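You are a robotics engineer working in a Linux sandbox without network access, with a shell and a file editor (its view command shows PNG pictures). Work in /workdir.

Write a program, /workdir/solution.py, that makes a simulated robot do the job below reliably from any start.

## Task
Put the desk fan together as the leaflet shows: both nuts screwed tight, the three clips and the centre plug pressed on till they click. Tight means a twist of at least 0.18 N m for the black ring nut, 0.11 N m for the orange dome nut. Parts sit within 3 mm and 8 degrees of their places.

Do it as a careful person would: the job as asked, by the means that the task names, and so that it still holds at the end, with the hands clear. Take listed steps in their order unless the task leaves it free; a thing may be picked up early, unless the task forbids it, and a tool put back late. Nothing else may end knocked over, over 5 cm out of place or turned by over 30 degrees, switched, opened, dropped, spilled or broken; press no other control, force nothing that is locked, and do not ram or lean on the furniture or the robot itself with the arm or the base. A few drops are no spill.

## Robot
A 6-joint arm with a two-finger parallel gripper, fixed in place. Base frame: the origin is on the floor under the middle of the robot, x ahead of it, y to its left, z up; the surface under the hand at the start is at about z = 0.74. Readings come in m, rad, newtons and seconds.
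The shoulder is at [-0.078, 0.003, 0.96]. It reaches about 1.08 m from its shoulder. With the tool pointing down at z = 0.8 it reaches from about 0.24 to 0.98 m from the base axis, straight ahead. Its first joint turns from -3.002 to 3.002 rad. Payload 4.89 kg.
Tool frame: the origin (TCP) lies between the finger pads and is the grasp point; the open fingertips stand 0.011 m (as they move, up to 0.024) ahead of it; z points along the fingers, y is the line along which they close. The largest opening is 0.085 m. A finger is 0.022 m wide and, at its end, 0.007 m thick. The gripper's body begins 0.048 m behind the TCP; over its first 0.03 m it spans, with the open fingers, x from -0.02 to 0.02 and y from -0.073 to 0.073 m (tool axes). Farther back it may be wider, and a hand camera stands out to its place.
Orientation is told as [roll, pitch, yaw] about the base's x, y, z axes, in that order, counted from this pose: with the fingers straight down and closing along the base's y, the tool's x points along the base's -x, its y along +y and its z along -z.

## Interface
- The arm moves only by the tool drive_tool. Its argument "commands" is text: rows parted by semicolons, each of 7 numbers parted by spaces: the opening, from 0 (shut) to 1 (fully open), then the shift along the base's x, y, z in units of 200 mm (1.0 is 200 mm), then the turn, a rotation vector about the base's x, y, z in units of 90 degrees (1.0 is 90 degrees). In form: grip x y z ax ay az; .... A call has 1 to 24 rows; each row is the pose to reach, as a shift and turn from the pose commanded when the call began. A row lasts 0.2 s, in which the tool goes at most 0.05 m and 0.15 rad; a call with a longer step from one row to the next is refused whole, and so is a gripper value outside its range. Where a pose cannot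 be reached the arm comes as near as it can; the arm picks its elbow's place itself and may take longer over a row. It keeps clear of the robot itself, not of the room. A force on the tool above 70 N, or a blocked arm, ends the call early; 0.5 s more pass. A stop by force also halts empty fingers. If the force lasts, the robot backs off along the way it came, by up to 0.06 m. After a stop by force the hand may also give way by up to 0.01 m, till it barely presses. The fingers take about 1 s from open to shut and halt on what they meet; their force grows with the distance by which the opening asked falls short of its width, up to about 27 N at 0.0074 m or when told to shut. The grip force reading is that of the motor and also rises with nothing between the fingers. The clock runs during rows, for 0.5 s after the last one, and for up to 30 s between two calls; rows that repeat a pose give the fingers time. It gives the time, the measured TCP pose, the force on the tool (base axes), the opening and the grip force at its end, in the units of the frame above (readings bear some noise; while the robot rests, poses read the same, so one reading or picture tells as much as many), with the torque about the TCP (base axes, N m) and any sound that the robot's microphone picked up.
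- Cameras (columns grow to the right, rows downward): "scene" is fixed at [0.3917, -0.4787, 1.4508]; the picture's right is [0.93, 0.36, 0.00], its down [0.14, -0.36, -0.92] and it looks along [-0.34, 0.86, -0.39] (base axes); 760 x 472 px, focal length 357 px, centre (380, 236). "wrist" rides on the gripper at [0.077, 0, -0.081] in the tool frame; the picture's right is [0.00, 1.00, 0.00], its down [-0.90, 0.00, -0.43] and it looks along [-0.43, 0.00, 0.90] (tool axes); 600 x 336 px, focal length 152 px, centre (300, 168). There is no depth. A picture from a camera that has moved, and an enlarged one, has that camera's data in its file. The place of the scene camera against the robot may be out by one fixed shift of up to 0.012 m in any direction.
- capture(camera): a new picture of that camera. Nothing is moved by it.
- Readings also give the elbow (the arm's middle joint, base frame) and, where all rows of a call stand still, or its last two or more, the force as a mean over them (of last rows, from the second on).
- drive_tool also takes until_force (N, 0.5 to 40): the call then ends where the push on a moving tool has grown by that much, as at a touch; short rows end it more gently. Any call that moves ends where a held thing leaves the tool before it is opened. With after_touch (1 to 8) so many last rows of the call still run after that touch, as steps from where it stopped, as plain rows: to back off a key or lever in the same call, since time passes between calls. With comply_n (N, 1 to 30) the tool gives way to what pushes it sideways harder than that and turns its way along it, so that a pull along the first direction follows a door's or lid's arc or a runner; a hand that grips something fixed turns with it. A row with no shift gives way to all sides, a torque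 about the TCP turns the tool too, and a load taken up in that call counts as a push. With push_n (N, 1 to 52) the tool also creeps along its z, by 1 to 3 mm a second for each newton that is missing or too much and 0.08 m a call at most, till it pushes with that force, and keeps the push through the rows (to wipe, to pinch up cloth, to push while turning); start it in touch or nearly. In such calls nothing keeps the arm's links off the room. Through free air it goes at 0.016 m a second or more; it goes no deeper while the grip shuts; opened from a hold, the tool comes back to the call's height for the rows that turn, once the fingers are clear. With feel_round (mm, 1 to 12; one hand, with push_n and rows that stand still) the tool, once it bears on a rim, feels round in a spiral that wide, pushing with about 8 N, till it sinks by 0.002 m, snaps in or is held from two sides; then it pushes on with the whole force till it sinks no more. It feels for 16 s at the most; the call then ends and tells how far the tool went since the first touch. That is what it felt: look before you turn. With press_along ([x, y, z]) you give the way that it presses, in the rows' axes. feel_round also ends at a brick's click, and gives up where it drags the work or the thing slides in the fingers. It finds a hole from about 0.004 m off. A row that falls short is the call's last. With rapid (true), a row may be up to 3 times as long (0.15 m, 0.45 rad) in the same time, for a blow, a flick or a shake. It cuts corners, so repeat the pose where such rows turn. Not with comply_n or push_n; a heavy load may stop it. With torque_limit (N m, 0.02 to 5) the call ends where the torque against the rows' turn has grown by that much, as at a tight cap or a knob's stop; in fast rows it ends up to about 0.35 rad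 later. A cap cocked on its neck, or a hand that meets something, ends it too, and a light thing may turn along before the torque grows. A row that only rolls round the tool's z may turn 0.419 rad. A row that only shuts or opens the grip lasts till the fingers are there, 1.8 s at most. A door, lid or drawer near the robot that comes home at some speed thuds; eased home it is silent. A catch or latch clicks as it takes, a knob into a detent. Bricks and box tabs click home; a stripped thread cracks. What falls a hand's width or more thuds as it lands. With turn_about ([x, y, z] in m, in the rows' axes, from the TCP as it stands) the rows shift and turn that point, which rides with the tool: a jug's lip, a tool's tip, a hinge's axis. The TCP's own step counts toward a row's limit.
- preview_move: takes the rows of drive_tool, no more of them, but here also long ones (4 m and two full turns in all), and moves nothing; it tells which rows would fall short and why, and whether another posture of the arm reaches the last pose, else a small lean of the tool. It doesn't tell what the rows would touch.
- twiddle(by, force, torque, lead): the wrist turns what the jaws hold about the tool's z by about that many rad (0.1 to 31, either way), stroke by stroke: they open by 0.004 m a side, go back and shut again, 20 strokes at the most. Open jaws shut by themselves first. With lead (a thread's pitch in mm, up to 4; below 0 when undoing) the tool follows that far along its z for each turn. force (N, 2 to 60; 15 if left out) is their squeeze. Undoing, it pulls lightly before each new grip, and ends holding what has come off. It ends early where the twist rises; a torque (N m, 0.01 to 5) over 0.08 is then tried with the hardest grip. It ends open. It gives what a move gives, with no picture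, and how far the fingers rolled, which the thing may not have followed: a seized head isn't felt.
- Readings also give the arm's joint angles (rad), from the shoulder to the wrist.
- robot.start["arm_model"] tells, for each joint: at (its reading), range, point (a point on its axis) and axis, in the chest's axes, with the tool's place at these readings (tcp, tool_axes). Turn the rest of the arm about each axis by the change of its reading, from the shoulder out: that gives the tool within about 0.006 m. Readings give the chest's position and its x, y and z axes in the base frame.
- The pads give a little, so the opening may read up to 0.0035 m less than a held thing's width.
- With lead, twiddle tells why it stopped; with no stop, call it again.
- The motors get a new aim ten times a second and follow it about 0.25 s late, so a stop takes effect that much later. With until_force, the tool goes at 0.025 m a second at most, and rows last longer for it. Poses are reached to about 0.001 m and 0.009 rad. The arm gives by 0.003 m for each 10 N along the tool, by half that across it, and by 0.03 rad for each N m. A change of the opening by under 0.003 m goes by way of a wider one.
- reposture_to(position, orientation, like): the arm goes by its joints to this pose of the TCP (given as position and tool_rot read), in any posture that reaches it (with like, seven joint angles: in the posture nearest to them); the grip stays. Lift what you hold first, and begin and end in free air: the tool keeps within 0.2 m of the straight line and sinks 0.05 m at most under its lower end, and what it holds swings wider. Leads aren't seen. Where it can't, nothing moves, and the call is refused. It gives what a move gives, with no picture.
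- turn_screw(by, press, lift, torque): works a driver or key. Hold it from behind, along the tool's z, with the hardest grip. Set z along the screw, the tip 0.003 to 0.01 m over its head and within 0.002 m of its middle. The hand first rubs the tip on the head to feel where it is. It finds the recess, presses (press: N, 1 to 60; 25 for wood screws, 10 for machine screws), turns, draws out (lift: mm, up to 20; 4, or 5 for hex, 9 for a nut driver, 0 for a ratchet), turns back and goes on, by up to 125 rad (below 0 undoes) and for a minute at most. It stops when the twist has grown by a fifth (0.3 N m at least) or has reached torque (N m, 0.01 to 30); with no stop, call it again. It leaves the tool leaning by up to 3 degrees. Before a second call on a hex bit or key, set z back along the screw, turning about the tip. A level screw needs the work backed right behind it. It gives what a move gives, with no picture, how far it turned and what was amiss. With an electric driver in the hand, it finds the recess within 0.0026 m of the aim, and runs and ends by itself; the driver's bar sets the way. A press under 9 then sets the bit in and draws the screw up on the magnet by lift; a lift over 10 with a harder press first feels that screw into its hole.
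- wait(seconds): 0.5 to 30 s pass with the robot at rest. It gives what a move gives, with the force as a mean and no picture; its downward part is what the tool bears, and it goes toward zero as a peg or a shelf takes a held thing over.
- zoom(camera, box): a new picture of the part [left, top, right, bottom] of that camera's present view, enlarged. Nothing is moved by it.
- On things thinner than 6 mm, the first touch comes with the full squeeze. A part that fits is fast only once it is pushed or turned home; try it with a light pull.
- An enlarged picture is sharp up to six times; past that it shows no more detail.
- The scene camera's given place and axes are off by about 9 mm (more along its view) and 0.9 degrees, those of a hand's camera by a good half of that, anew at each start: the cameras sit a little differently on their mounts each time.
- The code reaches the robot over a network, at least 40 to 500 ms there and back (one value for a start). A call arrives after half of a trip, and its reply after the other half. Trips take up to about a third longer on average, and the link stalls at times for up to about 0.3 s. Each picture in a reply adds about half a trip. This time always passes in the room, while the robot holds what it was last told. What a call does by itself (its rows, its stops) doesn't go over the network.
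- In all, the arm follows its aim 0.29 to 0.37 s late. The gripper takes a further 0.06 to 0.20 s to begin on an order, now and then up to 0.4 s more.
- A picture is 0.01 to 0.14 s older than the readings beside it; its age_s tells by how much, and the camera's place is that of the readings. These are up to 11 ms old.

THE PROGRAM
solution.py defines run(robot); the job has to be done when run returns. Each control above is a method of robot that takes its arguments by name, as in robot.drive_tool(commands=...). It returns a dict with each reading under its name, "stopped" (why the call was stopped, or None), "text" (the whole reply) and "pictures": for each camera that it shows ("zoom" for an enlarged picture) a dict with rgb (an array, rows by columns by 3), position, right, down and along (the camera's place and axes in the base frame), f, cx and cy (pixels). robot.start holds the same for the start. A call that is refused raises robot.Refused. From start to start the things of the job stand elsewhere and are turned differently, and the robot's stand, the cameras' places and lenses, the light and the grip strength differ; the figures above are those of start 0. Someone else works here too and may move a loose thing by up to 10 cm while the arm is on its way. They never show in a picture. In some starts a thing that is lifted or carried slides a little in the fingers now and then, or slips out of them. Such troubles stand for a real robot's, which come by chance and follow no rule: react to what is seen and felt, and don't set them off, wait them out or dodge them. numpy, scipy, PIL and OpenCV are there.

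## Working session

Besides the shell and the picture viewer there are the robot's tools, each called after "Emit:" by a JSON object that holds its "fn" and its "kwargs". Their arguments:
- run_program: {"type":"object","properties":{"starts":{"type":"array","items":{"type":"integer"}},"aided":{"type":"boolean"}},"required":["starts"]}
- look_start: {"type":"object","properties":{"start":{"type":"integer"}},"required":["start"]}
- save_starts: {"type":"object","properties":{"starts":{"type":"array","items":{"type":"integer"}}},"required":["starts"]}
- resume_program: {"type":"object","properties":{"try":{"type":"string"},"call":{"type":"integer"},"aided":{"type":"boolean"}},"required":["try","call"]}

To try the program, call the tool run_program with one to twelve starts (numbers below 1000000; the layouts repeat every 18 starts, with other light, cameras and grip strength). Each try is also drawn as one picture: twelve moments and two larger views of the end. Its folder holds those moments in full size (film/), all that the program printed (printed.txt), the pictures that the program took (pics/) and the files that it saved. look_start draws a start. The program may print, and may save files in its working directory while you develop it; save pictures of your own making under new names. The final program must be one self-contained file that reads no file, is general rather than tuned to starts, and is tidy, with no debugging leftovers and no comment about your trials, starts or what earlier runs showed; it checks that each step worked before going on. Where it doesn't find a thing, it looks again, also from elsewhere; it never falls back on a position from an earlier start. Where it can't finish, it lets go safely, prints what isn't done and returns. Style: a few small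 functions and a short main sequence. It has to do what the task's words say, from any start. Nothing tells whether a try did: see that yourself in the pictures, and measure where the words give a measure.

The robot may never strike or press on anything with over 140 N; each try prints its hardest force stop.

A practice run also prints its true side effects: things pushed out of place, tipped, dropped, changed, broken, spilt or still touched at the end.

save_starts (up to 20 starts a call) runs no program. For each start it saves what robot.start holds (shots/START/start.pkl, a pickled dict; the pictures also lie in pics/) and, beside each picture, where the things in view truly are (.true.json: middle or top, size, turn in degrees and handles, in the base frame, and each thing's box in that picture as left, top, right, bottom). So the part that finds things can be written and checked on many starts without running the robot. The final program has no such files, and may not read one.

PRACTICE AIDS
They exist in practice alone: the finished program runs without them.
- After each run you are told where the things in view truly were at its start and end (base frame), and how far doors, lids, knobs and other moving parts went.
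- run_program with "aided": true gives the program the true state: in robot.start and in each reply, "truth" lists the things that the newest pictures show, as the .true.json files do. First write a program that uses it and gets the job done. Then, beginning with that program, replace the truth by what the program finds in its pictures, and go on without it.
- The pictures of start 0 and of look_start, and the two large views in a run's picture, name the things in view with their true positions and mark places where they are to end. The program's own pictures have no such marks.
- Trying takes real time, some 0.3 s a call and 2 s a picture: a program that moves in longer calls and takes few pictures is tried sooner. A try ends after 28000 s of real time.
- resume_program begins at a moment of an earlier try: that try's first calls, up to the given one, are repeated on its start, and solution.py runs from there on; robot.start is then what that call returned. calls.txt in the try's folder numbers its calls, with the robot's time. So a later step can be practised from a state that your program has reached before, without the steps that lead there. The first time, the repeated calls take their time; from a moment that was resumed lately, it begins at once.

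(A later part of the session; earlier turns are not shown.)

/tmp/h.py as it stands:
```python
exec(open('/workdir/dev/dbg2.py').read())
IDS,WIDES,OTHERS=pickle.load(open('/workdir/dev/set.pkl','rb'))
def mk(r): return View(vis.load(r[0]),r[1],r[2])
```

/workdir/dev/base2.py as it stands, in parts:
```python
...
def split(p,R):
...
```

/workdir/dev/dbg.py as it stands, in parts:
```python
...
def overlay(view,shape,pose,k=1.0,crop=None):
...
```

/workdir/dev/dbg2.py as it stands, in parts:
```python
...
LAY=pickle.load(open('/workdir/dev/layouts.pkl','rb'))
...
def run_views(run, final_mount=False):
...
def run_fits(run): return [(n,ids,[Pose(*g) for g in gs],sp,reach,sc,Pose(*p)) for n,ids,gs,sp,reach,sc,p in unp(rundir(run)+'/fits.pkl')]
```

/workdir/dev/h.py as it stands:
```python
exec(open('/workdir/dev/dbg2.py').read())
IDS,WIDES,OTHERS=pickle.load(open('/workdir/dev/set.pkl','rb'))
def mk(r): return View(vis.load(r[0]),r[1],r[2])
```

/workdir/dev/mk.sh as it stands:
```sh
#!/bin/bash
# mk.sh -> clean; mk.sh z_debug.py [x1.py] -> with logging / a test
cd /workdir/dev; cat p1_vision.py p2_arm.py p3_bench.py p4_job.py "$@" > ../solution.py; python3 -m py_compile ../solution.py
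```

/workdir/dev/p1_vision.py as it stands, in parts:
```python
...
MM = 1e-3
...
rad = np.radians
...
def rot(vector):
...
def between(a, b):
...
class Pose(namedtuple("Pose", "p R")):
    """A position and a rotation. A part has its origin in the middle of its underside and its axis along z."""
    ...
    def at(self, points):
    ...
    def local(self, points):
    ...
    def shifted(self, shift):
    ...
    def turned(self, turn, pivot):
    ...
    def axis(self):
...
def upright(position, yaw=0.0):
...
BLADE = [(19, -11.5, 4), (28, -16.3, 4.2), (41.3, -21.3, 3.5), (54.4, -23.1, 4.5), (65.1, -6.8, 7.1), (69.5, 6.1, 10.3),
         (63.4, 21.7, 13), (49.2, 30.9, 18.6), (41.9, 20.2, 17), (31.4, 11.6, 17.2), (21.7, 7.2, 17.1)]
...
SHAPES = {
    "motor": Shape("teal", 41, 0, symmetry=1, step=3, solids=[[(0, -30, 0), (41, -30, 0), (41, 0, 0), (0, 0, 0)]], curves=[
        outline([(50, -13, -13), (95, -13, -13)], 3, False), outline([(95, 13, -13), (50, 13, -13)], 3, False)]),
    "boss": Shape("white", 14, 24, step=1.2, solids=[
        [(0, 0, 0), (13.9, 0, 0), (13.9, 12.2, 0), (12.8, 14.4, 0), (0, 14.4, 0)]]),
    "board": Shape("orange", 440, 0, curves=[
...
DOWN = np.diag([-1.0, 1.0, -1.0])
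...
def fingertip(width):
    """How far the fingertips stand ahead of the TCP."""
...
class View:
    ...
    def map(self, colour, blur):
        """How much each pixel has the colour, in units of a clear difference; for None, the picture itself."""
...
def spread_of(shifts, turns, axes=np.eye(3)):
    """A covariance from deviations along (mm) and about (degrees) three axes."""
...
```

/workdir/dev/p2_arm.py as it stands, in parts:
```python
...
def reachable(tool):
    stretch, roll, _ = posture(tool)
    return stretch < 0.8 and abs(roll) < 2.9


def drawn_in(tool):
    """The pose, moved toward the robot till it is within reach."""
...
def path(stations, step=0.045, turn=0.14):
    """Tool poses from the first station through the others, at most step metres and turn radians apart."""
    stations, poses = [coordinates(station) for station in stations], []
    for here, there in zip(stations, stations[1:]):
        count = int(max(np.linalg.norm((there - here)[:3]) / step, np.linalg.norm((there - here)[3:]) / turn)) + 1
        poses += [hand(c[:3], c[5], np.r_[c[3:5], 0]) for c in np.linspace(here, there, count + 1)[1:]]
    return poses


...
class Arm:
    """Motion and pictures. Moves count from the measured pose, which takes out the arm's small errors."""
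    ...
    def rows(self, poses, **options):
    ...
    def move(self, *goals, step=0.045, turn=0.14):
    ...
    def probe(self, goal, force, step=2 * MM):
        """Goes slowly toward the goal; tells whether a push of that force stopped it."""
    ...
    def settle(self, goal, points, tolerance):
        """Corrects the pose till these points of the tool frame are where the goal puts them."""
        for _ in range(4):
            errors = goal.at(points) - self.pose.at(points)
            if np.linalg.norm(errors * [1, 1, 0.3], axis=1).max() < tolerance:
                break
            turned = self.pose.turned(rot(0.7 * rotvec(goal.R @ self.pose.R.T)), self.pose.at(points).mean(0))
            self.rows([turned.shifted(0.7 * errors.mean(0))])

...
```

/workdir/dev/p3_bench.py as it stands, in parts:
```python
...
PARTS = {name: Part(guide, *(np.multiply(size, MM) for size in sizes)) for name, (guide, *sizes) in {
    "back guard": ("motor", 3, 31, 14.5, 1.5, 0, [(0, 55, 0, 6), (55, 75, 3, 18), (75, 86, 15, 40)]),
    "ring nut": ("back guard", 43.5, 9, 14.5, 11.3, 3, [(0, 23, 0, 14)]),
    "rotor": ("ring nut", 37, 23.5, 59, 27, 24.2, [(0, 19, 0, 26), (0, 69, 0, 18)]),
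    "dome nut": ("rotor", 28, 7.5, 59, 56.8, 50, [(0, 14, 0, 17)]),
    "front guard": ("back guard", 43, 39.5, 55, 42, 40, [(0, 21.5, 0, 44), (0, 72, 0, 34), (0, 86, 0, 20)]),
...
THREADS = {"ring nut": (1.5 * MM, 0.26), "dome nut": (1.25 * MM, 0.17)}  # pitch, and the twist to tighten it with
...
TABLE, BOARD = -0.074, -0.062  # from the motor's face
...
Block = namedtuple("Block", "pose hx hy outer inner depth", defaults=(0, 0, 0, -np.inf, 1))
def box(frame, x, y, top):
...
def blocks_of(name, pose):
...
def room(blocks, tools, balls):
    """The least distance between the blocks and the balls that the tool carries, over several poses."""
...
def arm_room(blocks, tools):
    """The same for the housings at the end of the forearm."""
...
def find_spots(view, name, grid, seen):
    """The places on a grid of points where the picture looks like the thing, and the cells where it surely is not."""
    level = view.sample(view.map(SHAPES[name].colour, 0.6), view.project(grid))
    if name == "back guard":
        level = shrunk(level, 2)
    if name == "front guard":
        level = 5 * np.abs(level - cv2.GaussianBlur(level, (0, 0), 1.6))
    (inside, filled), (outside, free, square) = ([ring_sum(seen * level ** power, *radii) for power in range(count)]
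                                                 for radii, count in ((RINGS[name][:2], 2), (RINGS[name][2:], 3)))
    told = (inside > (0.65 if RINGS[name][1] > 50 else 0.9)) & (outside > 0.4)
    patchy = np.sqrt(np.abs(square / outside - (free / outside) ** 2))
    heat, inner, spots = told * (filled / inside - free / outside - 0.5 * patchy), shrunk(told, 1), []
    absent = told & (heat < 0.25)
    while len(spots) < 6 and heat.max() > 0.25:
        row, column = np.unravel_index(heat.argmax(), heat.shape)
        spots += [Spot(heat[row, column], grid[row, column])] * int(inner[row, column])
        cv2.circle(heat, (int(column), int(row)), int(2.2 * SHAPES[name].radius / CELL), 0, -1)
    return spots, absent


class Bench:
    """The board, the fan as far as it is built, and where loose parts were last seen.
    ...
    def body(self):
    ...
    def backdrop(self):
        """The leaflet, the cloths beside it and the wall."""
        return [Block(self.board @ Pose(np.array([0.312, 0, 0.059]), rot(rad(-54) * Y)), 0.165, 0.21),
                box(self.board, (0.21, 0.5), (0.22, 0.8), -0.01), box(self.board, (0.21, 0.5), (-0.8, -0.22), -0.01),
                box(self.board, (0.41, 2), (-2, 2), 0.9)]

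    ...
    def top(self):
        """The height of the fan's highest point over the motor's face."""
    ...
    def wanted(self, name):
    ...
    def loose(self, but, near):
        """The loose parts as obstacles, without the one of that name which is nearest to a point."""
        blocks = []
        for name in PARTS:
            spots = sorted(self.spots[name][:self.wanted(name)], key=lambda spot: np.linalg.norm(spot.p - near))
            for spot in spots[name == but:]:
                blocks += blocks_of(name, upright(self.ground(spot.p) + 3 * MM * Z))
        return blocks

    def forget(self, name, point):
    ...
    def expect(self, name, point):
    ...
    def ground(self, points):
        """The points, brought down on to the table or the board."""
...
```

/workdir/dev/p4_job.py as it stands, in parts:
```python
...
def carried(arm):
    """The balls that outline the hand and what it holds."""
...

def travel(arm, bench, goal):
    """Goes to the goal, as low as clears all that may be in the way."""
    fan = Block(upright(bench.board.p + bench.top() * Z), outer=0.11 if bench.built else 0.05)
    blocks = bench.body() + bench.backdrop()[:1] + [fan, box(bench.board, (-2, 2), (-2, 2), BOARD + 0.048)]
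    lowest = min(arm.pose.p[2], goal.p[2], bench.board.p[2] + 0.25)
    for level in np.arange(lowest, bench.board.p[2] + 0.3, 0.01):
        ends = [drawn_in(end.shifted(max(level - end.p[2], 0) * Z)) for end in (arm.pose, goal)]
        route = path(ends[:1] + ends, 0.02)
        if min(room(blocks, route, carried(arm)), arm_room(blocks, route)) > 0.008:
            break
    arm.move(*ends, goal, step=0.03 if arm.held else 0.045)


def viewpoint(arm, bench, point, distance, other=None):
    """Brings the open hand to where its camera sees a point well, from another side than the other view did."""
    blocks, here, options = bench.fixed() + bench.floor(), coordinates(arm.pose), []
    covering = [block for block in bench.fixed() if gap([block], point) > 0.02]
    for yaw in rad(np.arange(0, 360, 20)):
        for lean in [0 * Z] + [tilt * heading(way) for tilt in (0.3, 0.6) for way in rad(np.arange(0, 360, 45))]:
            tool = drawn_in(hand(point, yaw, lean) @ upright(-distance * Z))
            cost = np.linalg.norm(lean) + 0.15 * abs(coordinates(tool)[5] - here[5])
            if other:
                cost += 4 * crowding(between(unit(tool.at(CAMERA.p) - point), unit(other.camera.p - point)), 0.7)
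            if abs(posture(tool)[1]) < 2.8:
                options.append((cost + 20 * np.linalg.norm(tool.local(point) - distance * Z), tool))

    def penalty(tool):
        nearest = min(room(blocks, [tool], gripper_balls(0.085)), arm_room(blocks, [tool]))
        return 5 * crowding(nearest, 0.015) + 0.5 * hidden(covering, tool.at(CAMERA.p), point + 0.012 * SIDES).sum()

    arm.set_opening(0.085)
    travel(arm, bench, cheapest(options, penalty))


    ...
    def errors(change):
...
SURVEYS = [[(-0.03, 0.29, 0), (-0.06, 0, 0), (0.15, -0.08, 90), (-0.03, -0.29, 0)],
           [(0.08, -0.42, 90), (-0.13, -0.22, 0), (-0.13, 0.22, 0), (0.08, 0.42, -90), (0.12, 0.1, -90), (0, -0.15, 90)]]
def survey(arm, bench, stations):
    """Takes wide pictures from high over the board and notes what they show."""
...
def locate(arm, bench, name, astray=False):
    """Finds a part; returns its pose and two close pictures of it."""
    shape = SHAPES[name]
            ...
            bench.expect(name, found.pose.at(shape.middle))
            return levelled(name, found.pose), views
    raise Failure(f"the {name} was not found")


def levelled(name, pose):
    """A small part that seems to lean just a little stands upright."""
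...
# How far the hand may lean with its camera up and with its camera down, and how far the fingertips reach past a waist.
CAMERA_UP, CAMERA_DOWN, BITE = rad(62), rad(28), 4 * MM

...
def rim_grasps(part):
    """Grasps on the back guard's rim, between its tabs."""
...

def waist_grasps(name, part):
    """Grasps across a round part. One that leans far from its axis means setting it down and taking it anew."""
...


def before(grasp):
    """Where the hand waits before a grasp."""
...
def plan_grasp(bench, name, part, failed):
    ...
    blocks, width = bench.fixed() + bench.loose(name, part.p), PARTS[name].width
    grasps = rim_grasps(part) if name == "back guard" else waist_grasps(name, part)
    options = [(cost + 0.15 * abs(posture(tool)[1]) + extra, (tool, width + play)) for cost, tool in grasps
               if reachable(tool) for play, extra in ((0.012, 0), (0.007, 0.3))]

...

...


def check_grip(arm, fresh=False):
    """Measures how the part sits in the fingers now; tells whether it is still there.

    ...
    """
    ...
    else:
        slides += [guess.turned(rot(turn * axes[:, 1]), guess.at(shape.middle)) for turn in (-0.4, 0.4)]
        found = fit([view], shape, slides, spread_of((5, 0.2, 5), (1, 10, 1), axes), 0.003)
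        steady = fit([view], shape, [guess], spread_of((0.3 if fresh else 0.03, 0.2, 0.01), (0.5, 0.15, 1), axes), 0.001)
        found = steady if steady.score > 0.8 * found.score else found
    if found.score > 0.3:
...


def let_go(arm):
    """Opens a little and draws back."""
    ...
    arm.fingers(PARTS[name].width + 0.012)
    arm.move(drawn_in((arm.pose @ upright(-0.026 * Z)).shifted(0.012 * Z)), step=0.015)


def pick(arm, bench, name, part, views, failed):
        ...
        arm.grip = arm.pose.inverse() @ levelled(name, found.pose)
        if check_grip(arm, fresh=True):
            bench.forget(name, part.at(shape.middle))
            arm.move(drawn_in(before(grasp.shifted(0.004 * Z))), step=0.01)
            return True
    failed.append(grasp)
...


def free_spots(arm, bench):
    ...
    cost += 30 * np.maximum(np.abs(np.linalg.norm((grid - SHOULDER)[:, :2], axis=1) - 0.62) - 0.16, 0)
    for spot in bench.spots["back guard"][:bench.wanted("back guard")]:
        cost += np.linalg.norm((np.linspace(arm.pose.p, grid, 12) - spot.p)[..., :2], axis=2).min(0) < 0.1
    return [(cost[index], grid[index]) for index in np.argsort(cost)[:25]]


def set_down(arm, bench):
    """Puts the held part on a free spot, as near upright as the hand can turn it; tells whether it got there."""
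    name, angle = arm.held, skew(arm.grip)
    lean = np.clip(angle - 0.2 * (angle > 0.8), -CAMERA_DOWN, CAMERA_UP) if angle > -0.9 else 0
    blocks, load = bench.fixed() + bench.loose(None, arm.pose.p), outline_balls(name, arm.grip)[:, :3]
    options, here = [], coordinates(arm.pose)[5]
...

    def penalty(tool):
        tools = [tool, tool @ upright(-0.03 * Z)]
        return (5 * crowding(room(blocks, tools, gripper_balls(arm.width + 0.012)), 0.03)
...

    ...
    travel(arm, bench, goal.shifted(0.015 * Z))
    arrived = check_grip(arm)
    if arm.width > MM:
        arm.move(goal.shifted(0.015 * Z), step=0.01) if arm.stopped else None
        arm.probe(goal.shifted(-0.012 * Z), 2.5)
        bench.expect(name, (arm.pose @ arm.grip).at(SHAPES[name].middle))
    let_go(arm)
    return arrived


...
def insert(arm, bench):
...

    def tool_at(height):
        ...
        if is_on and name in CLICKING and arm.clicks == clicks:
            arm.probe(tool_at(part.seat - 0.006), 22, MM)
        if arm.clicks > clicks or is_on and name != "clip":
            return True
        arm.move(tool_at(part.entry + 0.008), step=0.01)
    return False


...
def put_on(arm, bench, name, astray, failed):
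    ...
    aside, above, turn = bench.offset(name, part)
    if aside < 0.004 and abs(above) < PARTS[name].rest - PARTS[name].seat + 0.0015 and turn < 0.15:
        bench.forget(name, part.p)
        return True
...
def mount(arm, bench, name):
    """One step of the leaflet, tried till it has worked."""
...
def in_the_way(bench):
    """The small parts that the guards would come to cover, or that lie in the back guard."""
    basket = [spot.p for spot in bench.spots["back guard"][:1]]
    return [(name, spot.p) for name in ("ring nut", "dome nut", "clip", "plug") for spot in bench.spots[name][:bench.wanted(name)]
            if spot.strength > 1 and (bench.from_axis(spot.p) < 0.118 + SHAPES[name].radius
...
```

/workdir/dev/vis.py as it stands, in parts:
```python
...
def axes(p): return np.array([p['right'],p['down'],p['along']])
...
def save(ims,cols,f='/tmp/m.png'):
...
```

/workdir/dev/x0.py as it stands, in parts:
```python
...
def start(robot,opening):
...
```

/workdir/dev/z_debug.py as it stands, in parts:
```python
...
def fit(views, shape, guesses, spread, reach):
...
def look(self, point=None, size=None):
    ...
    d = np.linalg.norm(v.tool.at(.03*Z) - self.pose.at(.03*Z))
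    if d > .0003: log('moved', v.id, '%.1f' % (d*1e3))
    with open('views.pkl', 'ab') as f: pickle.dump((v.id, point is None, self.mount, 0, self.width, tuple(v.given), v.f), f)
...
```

```bash
cd /workdir && python3 - <<'E'
exec(open('/workdir/dev/dbg2.py').read())
from scipy.interpolate import LinearNDInterpolator as LI
from matplotlib.path import Path
E
python3 - <<'E'
exec(open('/workdir/dev/dbg2.py').read())
from scipy.interpolate import LinearNDInterpolator as LI
B=np.array(BLADE+[(16,-10,4),(18,6,17)]); f=LI(B[:,:2],B[:,2]); g=np.mgrid[15:70:.7,-25:32:.7].reshape(2,-1).T; z=f(g); P=np.c_[g,z-1][~np.isnan(z)]*MM
P=np.concatenate([P@rot(2*np.pi*k/5*Z).T for k in range(5)])
for lean in (180,165,152,145,135):
  best=[]
  for way in range(0,72,3):
    for aside in (-9,-6.5,-3,0,3,6.5,9):
        place=upright(0*Z,rad(way))@Pose(0*Z,rot(rad(lean)*Y)@DOWN)   # origin: centre of the underside
        q=place.local(P)*1e3
        worst=99
        for dx in (-1,0,1):
            m=(abs(q[:,0]-aside-dx)<11)&(abs(q[:,1])>18)&(abs(q[:,1])<19+3.5+7+1)
            worst=min(worst,q[m,2].min())
        best.append((round(worst*abs(np.cos(rad(lean))),1),round(worst,1),way,aside))
  print(lean,sorted(best,reverse=True)[:6], [b for b in sorted(best,reverse=True) if abs(b[3])<7][:3])
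E
```

```text
180 [(np.float64(6.2), np.float64(6.2), 45, -9), (np.float64(6.2), np.float64(6.2), 9, 9), (np.float64(5.5), np.float64(5.5), 42, -9), (np.float64(5.5), np.float64(5.5), 6, 9), (np.float64(4.3), np.float64(4.3), 42, -6.5), (np.float64(4.3), np.float64(4.3), 39, -9)] [(np.float64(4.3), np.float64(4.3), 42, -6.5), (np.float64(4.3), np.float64(4.3), 6, 6.5), (np.float64(3.5), np.float64(3.5), 39, -6.5)]
165 [(np.float64(7.9), np.float64(8.2), 48, -9), (np.float64(7.5), np.float64(7.8), 45, -9), (np.float64(7.3), np.float64(7.6), 51, -9), (np.float64(6.5), np.float64(6.7), 42, -9), (np.float64(5.9), np.float64(6.1), 39, -9), (np.float64(5.0), np.float64(5.2), 36, -9)] [(np.float64(4.4), np.float64(4.6), 6, 3), (np.float64(4.4), np.float64(4.6), 6, 0), (np.float64(4.4), np.float64(4.6), 6, -3)]
152 [(np.float64(9.8), np.float64(11.1), 51, -9), (np.float64(9.4), np.float64(10.6), 48, -9), (np.float64(8.9), np.float64(10.1), 54, -9), (np.float64(8.3), np.float64(9.4), 45, -9), (np.float64(7.4), np.float64(8.3), 42, -9), (np.float64(6.4), np.float64(7.2), 39, -9)] [(np.float64(4.9), np.float64(5.5), 6, 0), (np.float64(4.9), np.float64(5.5), 6, -3), (np.float64(4.9), np.float64(5.5), 6, -6.5)]
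145 [(np.float64(10.4), np.float64(12.8), 51, -9), (np.float64(10.0), np.float64(12.2), 48, -9), (np.float64(9.5), np.float64(11.6), 54, -9), (np.float64(8.6), np.float64(10.5), 45, -9), (np.float64(7.6), np.float64(9.3), 42, -9), (np.float64(6.7), np.float64(8.2), 39, -9)] [(np.float64(5.2), np.float64(6.3), 45, -6.5), (np.float64(4.9), np.float64(5.9), 6, -6.5), (np.float64(4.7), np.float64(5.8), 6, -3)]
135 [(np.float64(10.5), np.float64(14.8), 51, -9), (np.float64(10.5), np.float64(14.8), 48, -9), (np.float64(10.1), np.float64(14.2), 45, -9), (np.float64(9.4), np.float64(13.3), 54, -9), (np.float64(9.2), np.float64(13.0), 42, -9), (np.float64(7.9), np.float64(11.2), 39, -9)] [(np.float64(5.8), np.float64(8.2), 45, -6.5), (np.float64(4.5), np.float64(6.4), 42, -6.5), (np.float64(4.1), np.float64(5.8), 6, -6.5)]Traceback (most recent call last):
  File "<stdin>", line 3, in <module>
ModuleNotFoundError: No module named 'matplotlib'
```

```bash
cd /workdir && python3 - <<'E'
exec(open('/workdir/dev/dbg2.py').read())
for k,L in LAY.items():
    th=L['things']; th=th if isinstance(th,list) else list(th.values())
    for t in th:
        if 'leaflet' in str(t)[:80]:
            m=np.array(t['middle'] if isinstance(t,dict) else t[1]); print(k,(upright(np.r_[L['M'][:2],.814],L['yaw']).local(m)*1e3).round(),L['yaw'],end=' | ')
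print(); print(str(LAY[0])[:400])
E
```

```text
Traceback (most recent call last):
  File "<stdin>", line 6, in <module>
KeyError: 'middle'
```

```bash
cd /workdir && python3 - <<'E'
exec(open('/workdir/dev/dbg2.py').read())
print(str(LAY[0])[:420])
for k,L in LAY.items():
    th=L['things']; th=th if isinstance(th,list) else list(th.values())
    for t in th:
        if 'leaflet' in str(t)[:80]:
            m=np.array([v for kk,v in t.items() if kk in('centre','center','mid','position','middle_m')][0]); print(k,(m-np.r_[L['M'][:2],.814]).round(3)[:2]*1e3,L['yaw'],end=' | ')
E
```

```text
{'M': array([0.25, 0.58, 0.  ]), 'yaw': np.float64(0.0), 'things': [{'name': 'back guard', 'centre': [0.038, 0.662, 0.779], 'size': [0.189, 0.191, 0.055], 'yaw': 20.0, 'tilt': 0, 'foot_top_z': [0.752, 0.807]}, {'name': 'blue rotor', 'centre': [-0.176, 0.542, 0.765], 'size': [0.132, 0.131, 0.026], 'yaw': -165.0, 'tilt': 0, 'foot_top_z': [0.752, 0.778]}, {'name': 'front guard', 'centre': [0.475, 0.646, 0.774], 'size': 
0 [  0. 312.] 0.0 | 1 [220. 220.] -0.7853981633974483 | 2 [  0. 312.] 0.0 | 3 [220. 220.] -0.7853981633974483 | 4 [-34. 314.] 0.0 | 5 [217. 227.] -0.7853981633974483 | 6 [-23. 314.] 0.0 | 7 [  0. 312.] 0.0 | 8 [  0. 312.] 0.0 | 9 [  0. 312.] 0.0 | 10 [  0. 312.] 0.0 | 11 [  0. 312.] 0.0 | 12 [  0. 312.] 0.0 | 13 [  0. 312.] 0.0 | 14 [312.  -6.] -1.5707963267948966 | 15 [ 220. -220.] -2.356194490192345 | 16 [  0. 312.] 0.0 | 17 [  0. 312.] 0.0 | 
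```

```bash
cd /workdir && python3 - <<'E'
def sub(path, pairs):
    s=open(path).read()
    for a,b in pairs:
        assert s.count(a)==1,(path,a,s.count(a))
        s=s.replace(a,b)
    open(path,'w').write(s)
sub('dev/p2_arm.py',[
("return stretch < 0.8 and abs(roll) < 2.9","return 0.2 < stretch < 0.8 and abs(roll) < 2.9"),
("""        count = int(max(np.linalg.norm((there - here)[:3]) / step, np.linalg.norm((there - here)[3:]) / turn)) + 1
""","""        shift, lean, yaw = map(np.linalg.norm, np.split(there - here, [3, 5]))
        count = int(max(shift / step, (lean + yaw) / turn)) + 1
"""),
("self.rows([turned.shifted(0.7 * errors.mean(0))])","self.rows(path([self.pose, turned.shifted(0.7 * errors.mean(0))]))"),
])
sub('dev/p3_bench.py',[
("rot(rad(-54) * Y)), 0.165, 0.21)","rot(rad(-54) * Y)), 0.165, 0.245)"),
("absent = told & (heat < 0.25)","""absent = told & (heat < (0.1 if name == "front guard" else 0.25))"""),
("""            spots = sorted(self.spots[name][:self.wanted(name)], key=lambda spot: np.linalg.norm(spot.p - near))
            for spot in spots[name == but:]:
                blocks += blocks_of(name, upright(self.ground(spot.p) + 3 * MM * Z))
        return blocks
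""","""            for point in sorted(self.likely(name), key=lambda point: np.linalg.norm(point - near))[name == but:]:
                blocks += blocks_of(name, upright(self.ground(point) + 3 * MM * Z))
        return blocks

    def likely(self, name):
        return [spot.p for spot in self.spots[name][:self.wanted(name)] if spot.strength > 0.6]

    def anywhere(self):
        \"\"\"Rough obstacles for travelling: loose parts may lie anywhere, since someone may have moved them.\"\"\"
        tops = [block.pose.p[2] for name in filter(self.wanted, PARTS) for block in blocks_of(name, upright(0 * Z))]
        fan = Block(upright(self.board.p + self.top() * Z), outer=0.11 if self.built else 0.05)
        return self.body() + self.backdrop() + [fan, box(self.board, (-2, 2), (-2, 2), BOARD + max([0.02] + tops))]
"""),
])
s=open('dev/p4_job.py').read()
a=s.index('def travel('); b=s.index('def viewpoint(')
s=s[:a]+'''def travel(arm, bench, goal):
    """Goes to the goal, all the way as low as clears what may be there."""
    blocks, balls, step = bench.anywhere(), carried(arm), 0.03 if arm.held else 0.045
    route, lowest = [arm.pose] + path([arm.pose, goal], step), min(arm.pose.p[2], goal.p[2], bench.board.p[2] + 0.25)

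    def raised(tool, level):
        return drawn_in(tool.shifted((level - tool.p[2]) * Z))

    def least_level(tool):
        for level in np.arange(lowest, bench.board.p[2] + 0.3, 0.008):
            if min(room(blocks, [raised(tool, level)], balls), arm_room(blocks, [raised(tool, level)])) > 0.01:
                break
        return level

    needs = [least_level(tool) for tool in route]
    levels = [min(max(needs[:i + 2]), max(needs[max(i - 1, 0):])) for i in range(len(route))]
    levels[0], levels[-1] = max(levels[0], arm.pose.p[2]), max(levels[-1], goal.p[2])
    arm.move(*map(raised, route, levels), goal, step=step)


'''+s[b:]
open('dev/p4_job.py','w').write(s)
E
grep -n "def loose" -A12 dev/p3_bench.py | head -20
```

```text
184:    def loose(self, but, near):
185-        """The loose parts as obstacles, without the one of that name which is nearest to a point."""
186-        blocks = []
187-        for name in PARTS:
188-            for point in sorted(self.likely(name), key=lambda point: np.linalg.norm(point - near))[name == but:]:
189-                blocks += blocks_of(name, upright(self.ground(point) + 3 * MM * Z))
190-        return blocks
191-
192-    def likely(self, name):
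193-        return [spot.p for spot in self.spots[name][:self.wanted(name)] if spot.strength > 0.6]
194-
195-    def anywhere(self):
196-        """Rough obstacles for travelling: loose parts may lie anywhere, since someone may have moved them."""
```

```bash
cd /workdir && cat > dev/ed.py <<'E'
def sub(path, pairs):
    path='/workdir/dev/'+path; s=open(path).read()
    for a,b in pairs:
        assert s.count(a)==1,(path,a,s.count(a))
        s=s.replace(a,b)
    open(path,'w').write(s)
def redef(path, name, text):
    """replace top-level def name"""
    import re
    path='/workdir/dev/'+path; s=open(path).read(); a=s.index(f'\ndef {name}(')+1
    m=re.compile(r'\n\n\n(?=\S)').search(s,a); b=m.start()+1 if m else len(s)
    open(path,'w').write(s[:a]+text.strip('\n')+'\n'+s[b:])
E
python3 - <<'E'
exec(open('/workdir/dev/ed.py').read())
sub('p3_bench.py',[("return self.body() + self.backdrop() + [fan, box(","return self.body() + self.backdrop()[:3] + [fan, box(")])
redef('p4_job.py','travel','''
def travel(arm, bench, goal):
    """Goes to the goal over all that may be in the way. A part is kept low, so that it cannot fall far."""
    blocks, balls, step = bench.anywhere(), carried(arm), 0.03 if arm.held else 0.045
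    route = [arm.pose] + path([arm.pose, goal], step)

    def raised(tool, level):
        return drawn_in(tool.shifted((level - tool.p[2]) * Z))

    def is_clear(tool):
        return min(room(blocks, [tool], balls), arm_room(blocks, [tool])) > 0.01

    needs = []
    for tool in route:
        needs.append(min(arm.pose.p[2], goal.p[2]) if arm.held else tool.p[2])
        while needs[-1] < bench.board.p[2] + 0.3 and not is_clear(raised(tool, needs[-1])):
            needs[-1] += 0.008
    levels = [min(max(needs[:i + 2]), max(needs[max(i - 1, 0):])) for i in range(len(route))]
    arm.move(*map(raised, route, levels), goal, step=step)
''')
sub('p4_job.py',[
# locate: forget a spot that is not borne out
("""            return levelled(name, found.pose), views
    raise""","""            return levelled(name, found.pose), views
        bench.forget(name, point)
    raise"""),
# grasps
('''def waist_grasps(name, part):''','''def hub_grasps(part):
    """Grasps on the short end of an overturned rotor's hub, where the blades leave room, leaning so as to turn it over."""
    for way in rad(np.arange(6, 360, 72)):
        place = part @ upright(0 * Z, way) @ Pose(0 * Z, rot((np.pi - CAMERA_DOWN) * Y) @ DOWN)
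        yield 0, place @ upright([-3 * MM, 0, 4.5 * MM - fingertip(PARTS["rotor"].width)])


def waist_grasps(name, part):'''),
("""    grasps = rim_grasps(part) if name == "back guard" else waist_grasps(name, part)
""","""    grasps = (rim_grasps(part) if name == "back guard" else
              hub_grasps(part) if name == "rotor" and part.axis[2] < 0 else waist_grasps(name, part))
"""),
("CAMERA_UP, CAMERA_DOWN, BITE = rad(62), rad(28), 4 * MM","CAMERA_UP, CAMERA_DOWN, BITE = rad(62), rad(30), 4 * MM"),
# in-hand
("""        slides += [guess.turned(rot(turn * axes[:, 1]), guess.at(shape.middle)) for turn in (-0.4, 0.4)]
        found = fit([view], shape, slides, spread_of((5, 0.2, 5), (1, 10, 1), axes), 0.003)
""","""        swivel = 10 if shape.radius > shape.height else 0.3
        found = fit([view], shape, slides, spread_of((5, 0.2, 5), (0.5, swivel, 1), axes), 0.003)
"""),
("""def let_go(arm):""","""def let_go(arm, retreat=0.026):"""),
("upright(-0.026 * Z)).shifted(0.012 * Z)), step=0.015)","upright(-retreat * Z)).shifted(0.012 * Z)), step=0.015)"),
("""        if check_grip(arm, fresh=True):
            bench.forget(name, part.at(shape.middle))
""","""        if check_grip(arm, fresh=True) and not arm.probe(arm.pose.shifted(0.004 * Z), 3):
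            bench.forget(name, part.at(shape.middle))
"""),
("arm.move(drawn_in(before(grasp.shifted(0.004 * Z))), step=0.01)\n            return True","arm.move(drawn_in(before(grasp.shifted(0.004 * Z))), step=0.01)\n            return True"),
("""    for spot in bench.spots["back guard"][:bench.wanted("back guard")]:
        cost += np.linalg.norm((np.linspace(arm.pose.p, grid, 12) - spot.p)[..., :2], axis=2).min(0) < 0.1
""","""    for point in bench.likely("back guard"):
        cost += np.linalg.norm((np.linspace(arm.pose.p, grid, 12) - point)[..., :2], axis=2).min(0) < 0.1
"""),
("""    lean = np.clip(angle - 0.2 * (angle > 0.8), -CAMERA_DOWN, CAMERA_UP) if angle > -0.9 else 0
""","""    topples = name == "rotor" and angle > 2  # Stood on its edge, it falls over toward the fingers as they draw back.
    lean = np.clip(angle - 0.2 * (angle > 0.8), -CAMERA_DOWN, CAMERA_UP + 0.35 * topples) if angle > -0.9 else 0
    retreat = 0.11 if topples else 0.026
"""),
("tools = [tool, tool @ upright(-0.03 * Z)]","tools = [tool, tool @ upright(-retreat * Z)]"),
("""    arrived = check_grip(arm)
    if arm.width > MM:
        arm.move(goal.shifted(0.015 * Z), step=0.01) if arm.stopped else None
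        arm.probe(goal.shifted(-0.012 * Z), 2.5)
        bench.expect(name, (arm.pose @ arm.grip).at(SHAPES[name].middle))
    let_go(arm)
    return arrived
""","""    arrived = is_holding(arm)
    if arrived:
        arm.probe(goal.shifted(-0.012 * Z), 2.5)
        bench.expect(name, (arm.pose @ arm.grip).at(SHAPES[name].middle))
    let_go(arm, retreat)
    return arrived
"""),
('''def check_grip(arm, fresh=False):''','''def is_holding(arm):
    return arm.width > 0.3 * PARTS[arm.held].width


def check_grip(arm, fresh=False):'''),
("""    if arm.width > MM:
        set_down(arm, bench)
    arm.held = None
""","""    if is_holding(arm):
        set_down(arm, bench)
    arm.held = None
"""),
("arm.probe(tool_at(part.seat - 0.006), 22, MM)","arm.probe(tool_at(part.seat - 0.008), 22, MM)"),
("""        arm.move(tool_at(part.entry + 0.008), step=0.01)
    return False
""","""        touch = arm.pose
        if arm.probe(touch.shifted(0.005 * Z), 2.5, MM) and is_holding(arm):  # It bears a light pull, so it is on.
            arm.move(touch, step=MM)
            return True
        arm.move(tool_at(part.entry + 0.008), step=0.01)
    return False
"""),
("and turn < 0.15:\n        bench.forget","and turn < 0.2:\n        bench.forget"),
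("""    basket = [spot.p for spot in bench.spots["back guard"][:1]]
""","""    basket = bench.likely("back guard")
"""),
])
E
dev/mk.sh z_debug.py; cat > /tmp/cg.py <<'E'
exec(open('/workdir/dev/h.py').read())
n_=0
for k,(r,name,i,recs,g,sp,reach,sc,p) in enumerate(OTHERS):
    if not r.startswith('018') or SHAPES[name].symmetry or len(g)<9: continue
    shape=SHAPES[name]; view=mk(recs[0]); guess=Pose(*g[0]); axes=view.tool.R; nxt=OTHERS[k+1]
    fresh=np.sqrt((axes.T@nxt[5][:3,:3]@axes)[0,0])>1e-4
    slides=[Pose(*x) for x in g[:9]]; swivel = 10 if shape.radius > shape.height else 0.3
    found = fit([view], shape, slides, spread_of((5, 0.2, 5), (0.5, swivel, 1), axes), 0.003)
    steady = fit([view], shape, [guess], spread_of((0.3 if fresh else 0.03, 0.2, 0.01), (0.5, 0.15, 1), axes), 0.001)
    f = steady if steady.score > 0.8 * found.score else found; n_+=1
    d=(f.pose.at(shape.middle)-guess.at(shape.middle))@axes*1e3
    if np.linalg.norm(d)>1 or f.score<.45: print(r[-2:],name,i,'fresh' if fresh else '','st %.2f fr %.2f'%(steady.score,found.score),d.round(1),'tilt %.0f'%np.degrees(between(f.pose.axis,guess.axis)))
print(n_)
E
python3 /tmp/cg.py
```

```text
55 clip [20] fresh st 0.73 fr 0.76 [-1.4 -0.  -0. ] tilt 0
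55 dome nut [73] fresh st 0.66 fr 0.72 [-1.3 -0.  -0. ] tilt 1
55 clip [99] fresh st 0.77 fr 0.82 [-1.4  0.1 -0. ] tilt 1
55 clip [108] fresh st 0.76 fr 0.78 [-1.5  0.1 -0. ] tilt 0
55 plug [124] fresh st 0.83 fr 0.89 [-1.3  0.1 -0. ] tilt 1
60 ring nut [41]  st 0.29 fr 0.67 [ 2.2 -0.1 -1. ] tilt 0
66 dome nut [64]  st 0.52 fr 0.67 [-2.1 -0.1  2.1] tilt 0
66 dome nut [65]  st 0.31 fr 0.67 [-3.6  0.2  3.7] tilt 0
68 ring nut [31]  st 0.43 fr 0.45 [-0.   0.1 -0. ] tilt 0
68 plug [106]  st 0.22 fr 0.85 [ 0.3 -0.1  3. ] tilt 0
71 dome nut [66] fresh st 0.58 fr 0.76 [-1.6 -0.1  3.6] tilt 0
71 dome nut [67]  st 0.51 fr 0.68 [ 1.1  0.1 -2.3] tilt 1
71 clip [153]  st 0.32 fr 0.53 [-2.1 -0.   0.9] tilt 0
197
```

```bash
cd /workdir && python3 - <<'E'
exec(open('/workdir/dev/ed.py').read())
sub('p4_job.py',[("found = steady if steady.score > 0.8 * found.score else found","found = steady if steady.score > min(0.5, 0.8 * found.score) else found"),
("""        if arm.clicks > clicks or is_on and name != "clip":""","""        if arm.clicks > clicks or is_on and name not in ("clip", *THREADS):""")])
E
awk '$2>300 && $2<315' runs/018_start62/calls.txt; grep -E "fit board|< calibrate|^ *[0-9]+ +mount|fit back guard|fit ring nut" runs/018_start62/log.txt | sed -n '1,2p;$p' ; grep -E "fit ring nut|fit back guard" runs/018_start62/log.txt | tail -22 | cut -c1-100 | sed -n '1,3p;20,22p'; grep spots runs/018_start62/log.txt | sed -n 8,9p
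cat > dev/x1.py <<'E'
def test(robot):
    arm = Arm(robot); arm.mount = np.array(MOUNT_) * 1e-3
    bench = Bench(upright([.3, .5852, .814], rad(90)))
    bench.built = [('back guard', upright([.3004, .585, .814], rad(30))), ('ring nut', upright([.3, .585, .817]))]
    survey(arm, bench, SURVEYS[0])
    for name in ('rotor', 'dome nut'): mount(arm, bench, name)
E
```

```text
138 301.2 s drive_tool
139 301.6 s zoom
140 304.0 s drive_tool
141 308.5 s drive_tool
142 312.1 s drive_tool
143 312.5 s capture
144 314.8 s drive_tool
   35  < calibrate p[300.1 584.5 813.9] tilt[0. 0.] yaw89.6
   54  fit board [12, 13, 14, 15] 0.82 p[300.2 584.4 813.9] tilt[-0. -0.] yaw90.0 [83.4 81.6 88.6 86. ] 0.2s
  923  mount [ 2.   2.6 -7.1 -1.8  2.3 -1.6]
  107    fit back guard [23] 0.79 p[300.6 584.6 813.7] tilt[ 0.  -0.2] yaw149.7  0.1s
  110    fit back guard [24] 0.80 p[300.5 584.6 813.9] tilt[ 0.  -0.1] yaw149.6  0.1s
  120     fit ring nut [26, 27] 0.66 p[ 72.1 485.7 751.9] tilt[ 1.2 -0.4] yaw-5.4 [66.4 67.3] 0.8s
  254    fit ring nut [39] 0.58 p[300.5 585.2 817.6] tilt[ 0.6 -0.2] yaw-0.0  0.1s
  275    fit ring nut [40] 0.58 p[299.3 584.1 817.5] tilt[-0.7  2.5] yaw89.6  0.1s
  278    fit ring nut [41] 0.62 p[299.6 584.4 816.9] tilt[-0.  0.] yaw89.6  0.0s
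  326      spots 50 rotor:1.6(134 524) dome :3.5(339 424),0.6(437 751) front:1.8(477 654) clip:2.1(659 433),2.0(781 583),1.8(624 531) plug:2.3(689 523)
  330      spots 51 rotor:1.6(128 520) dome :2.9(338 423),0.8(118 473) front:1.8(477 654) clip:2.2(658 433),2.0(628 533),2.0(781 583) plug:2.3(695 523)
```

```bash
cd /workdir && sed -i 's/MOUNT_/[2.,2.6,-7.1,-1.8,2.3,-1.6]/' dev/x1.py && dev/mk.sh z_debug.py x1.py
```

```text
(no output)
```

Emit:
{"fn": "resume_program", "kwargs": {"try": "018_start62", "call": 142}}

```text
start 62: the program ran to its end; ended at 744 s after 191 calls; force stops 0; side effects: none; picture: runs/020_start62/film.png
truly, at the start (base frame, m): back guard middle [0.088, 0.662, 0.779], turned 20.0 degrees; blue rotor middle [-0.116, 0.494, 0.765], turned -178.0 degrees; front guard middle [0.475, 0.664, 0.774], turned 178.0 degrees; black ring nut middle [0.072, 0.486, 0.759], turned 84.0 degrees; orange dome nut middle [0.336, 0.425, 0.749], turned -135.0 degrees; teal stud clip middle [0.659, 0.434, 0.748], turned -168.0 degrees; teal stud clip middle [0.625, 0.533, 0.76], turned -57.0 degrees; teal stud clip middle [0.78, 0.584, 0.748], turned -139.0 degrees; teal centre plug middle [0.689, 0.524, 0.763], turned 136.0 degrees; fan body middle [0.3, 0.635, 0.812], turned 0.0 degrees; fan kit board middle [0.3, 0.62, 0.772], turned 0.0 degrees
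truly, at the end (base frame, m): back guard middle [0.299, 0.574, 0.841], turned -2.0 degrees; blue rotor middle [0.297, 0.58, 0.851], turned 165.0 degrees; front guard middle [0.475, 0.663, 0.774], turned 178.0 degrees; black ring nut middle [0.299, 0.583, 0.824], turned 57.0 degrees; orange dome nut middle [0.299, 0.583, 0.873], turned -36.0 degrees; teal stud clip middle [0.659, 0.434, 0.748], turned -168.0 degrees; teal stud clip middle [0.625, 0.533, 0.76], turned -57.0 degrees; teal stud clip middle [0.78, 0.584, 0.748], turned -139.0 degrees; teal centre plug middle [0.689, 0.524, 0.763], turned 136.0 degrees; fan body middle [0.3, 0.633, 0.812], turned -1.0 degrees; fan kit board middle [0.3, 0.62, 0.772], turned 0.0 degrees; fan leaflet middle [0.3, 0.897, 0.873], turned 0.0 degrees
```

```bash
cd /workdir; cat > dev/lgs.sh <<'E'
#!/bin/bash
python3 /workdir/dev/lg.py "$@" | sed -E 's/[0-9]+ moved [0-9]+ [0-9.]+(; )?//g; s/[0-9]+ [<>] put_on [^;]*(; )?//g' | grep -v '^$'
E
chmod +x dev/lgs.sh; sed -i 's/if d > .0003: log/if d > .001: log/' dev/z_debug.py; dev/lgs.sh 020 | cut -c1-3000
```

```text
323 > mount rotor; 357 > seen_on_fan rotor; 436 > seen_on_fan rotor; 450 < plan p[270.2 569.2 883.8] lean[-6 16] yaw20 0.049 skew -0; 465 < grip T w 0.0376 [-0.2 0.1 41.8] skew -0.6; 473 < grip T w 0.0376 [-0.1 -0 42 ] skew -1.0; 482 ! z880.2 FORCE; 482 < grip T w 0.0376 [-0.1 -0.1 41.8] skew -1.4; 489 > mount dome nut; 501 < plan p[328.7 418.7 767.2] lean[28 -36] yaw39 0.04 skew 135; 524 < grip T w 0.0264 [1.1 -0 13.7] skew 134.4; 529 > set_down; 539 ! z760.8 FORCE; 542 < set_down T; 552 < plan p[355.8 374.1 772.1] lean[1 0] yaw-54 0.04 skew 90; 566 < grip T w 0.0256 [-10 -0.1 20.2] skew 89.4; 570 > set_down; 577 ! z764.6 FORCE; 580 < set_down T; 590 < plan p[363.1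 364.4 765.9] lean[-0 0] yaw30 0.04 skew -0; 603 < grip T w 0.0259 [0.1 0.2 27.7] skew -0.0; 611 < grip T w 0.0259 [0.1 0.3 27.7] skew 0.0; 616 ! z900.4 FORCE; 616 < grip T w 0.0259 [0.1 0.3 27.7] skew 0.0; 620 < grip T w 0.0259 [0.1 0.3 27.7] skew 0.1; 626 ! z898.5 FORCE; 626 < grip T w 0.0259 [0.1 0.2 27.7] skew 0.1; 629 ! z898.6 FORCE; 634 > screw dome nut; 724 ! z889.8 TORQUE; 741 ! z890.2 TIGHT 0.0; 743 mount [2 2.6 -7.1 -1.8 2.3 -1.6]
```

View /workdir/runs/020_start62/film.png

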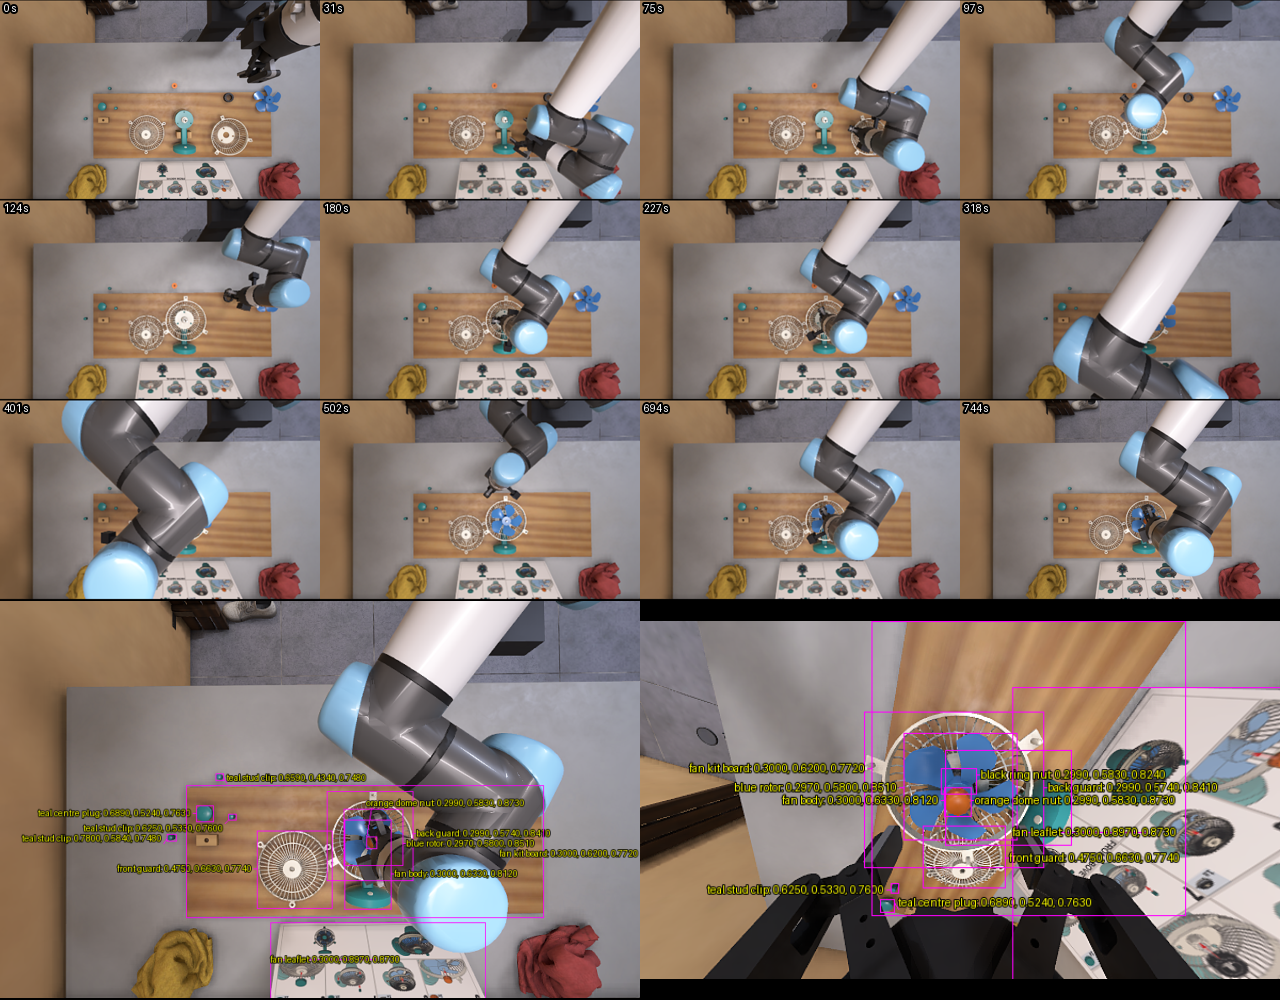

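```bash
cd /workdir && dev/lgs.sh 020 323 466 f | cut -c1-110; python3 - <<'E'
exec(open('/workdir/dev/dbg2.py').read())
V=run_views('020'); F=run_fits('020'); sh=SHAPES['rotor']
last={}
for f in F:
    if f[0]=='rotor' and len(f[1])==2: last[tuple(f[1])]=f
ims=[overlay(V[i],sh,f[6],1.0,168) for ids,f in last.items() for i in ids]
save(ims[:10],5)
E
```

```text
323 > mount rotor
327 ring nut [5] 0.42 p[299.1 584.2 817 ] tilt[-0 -0] yaw0.0
357 > seen_on_fan rotor
369 rotor [13, 14] 0.17 p[297 596.6 849.4] tilt[2.7 -153.4] yaw120.9
436 rotor [27, 28] 0.00 p[215.2 590.6 767.5] tilt[-9.1 10.8] yaw48.2
436 > seen_on_fan rotor
450 rotor [31, 32] 0.72 p[258.8 565.1 843.5] tilt[-5.7 15.7] yaw-10.2
450 < plan p[270.2 569.2 883.8] lean[-6 16] yaw20 0.049 skew -0
459 rotor [31, 32, 33] 0.71 p[258.7 565 843.5] tilt[-6.1 15.8] yaw-10.3
465 rotor [34] 0.80 p[258.7 564.9 844.2] tilt[-6.1 16 ] yaw-9.6
465 < grip T w 0.0376 [-0.2 0.1 41.8] skew -0.6
```

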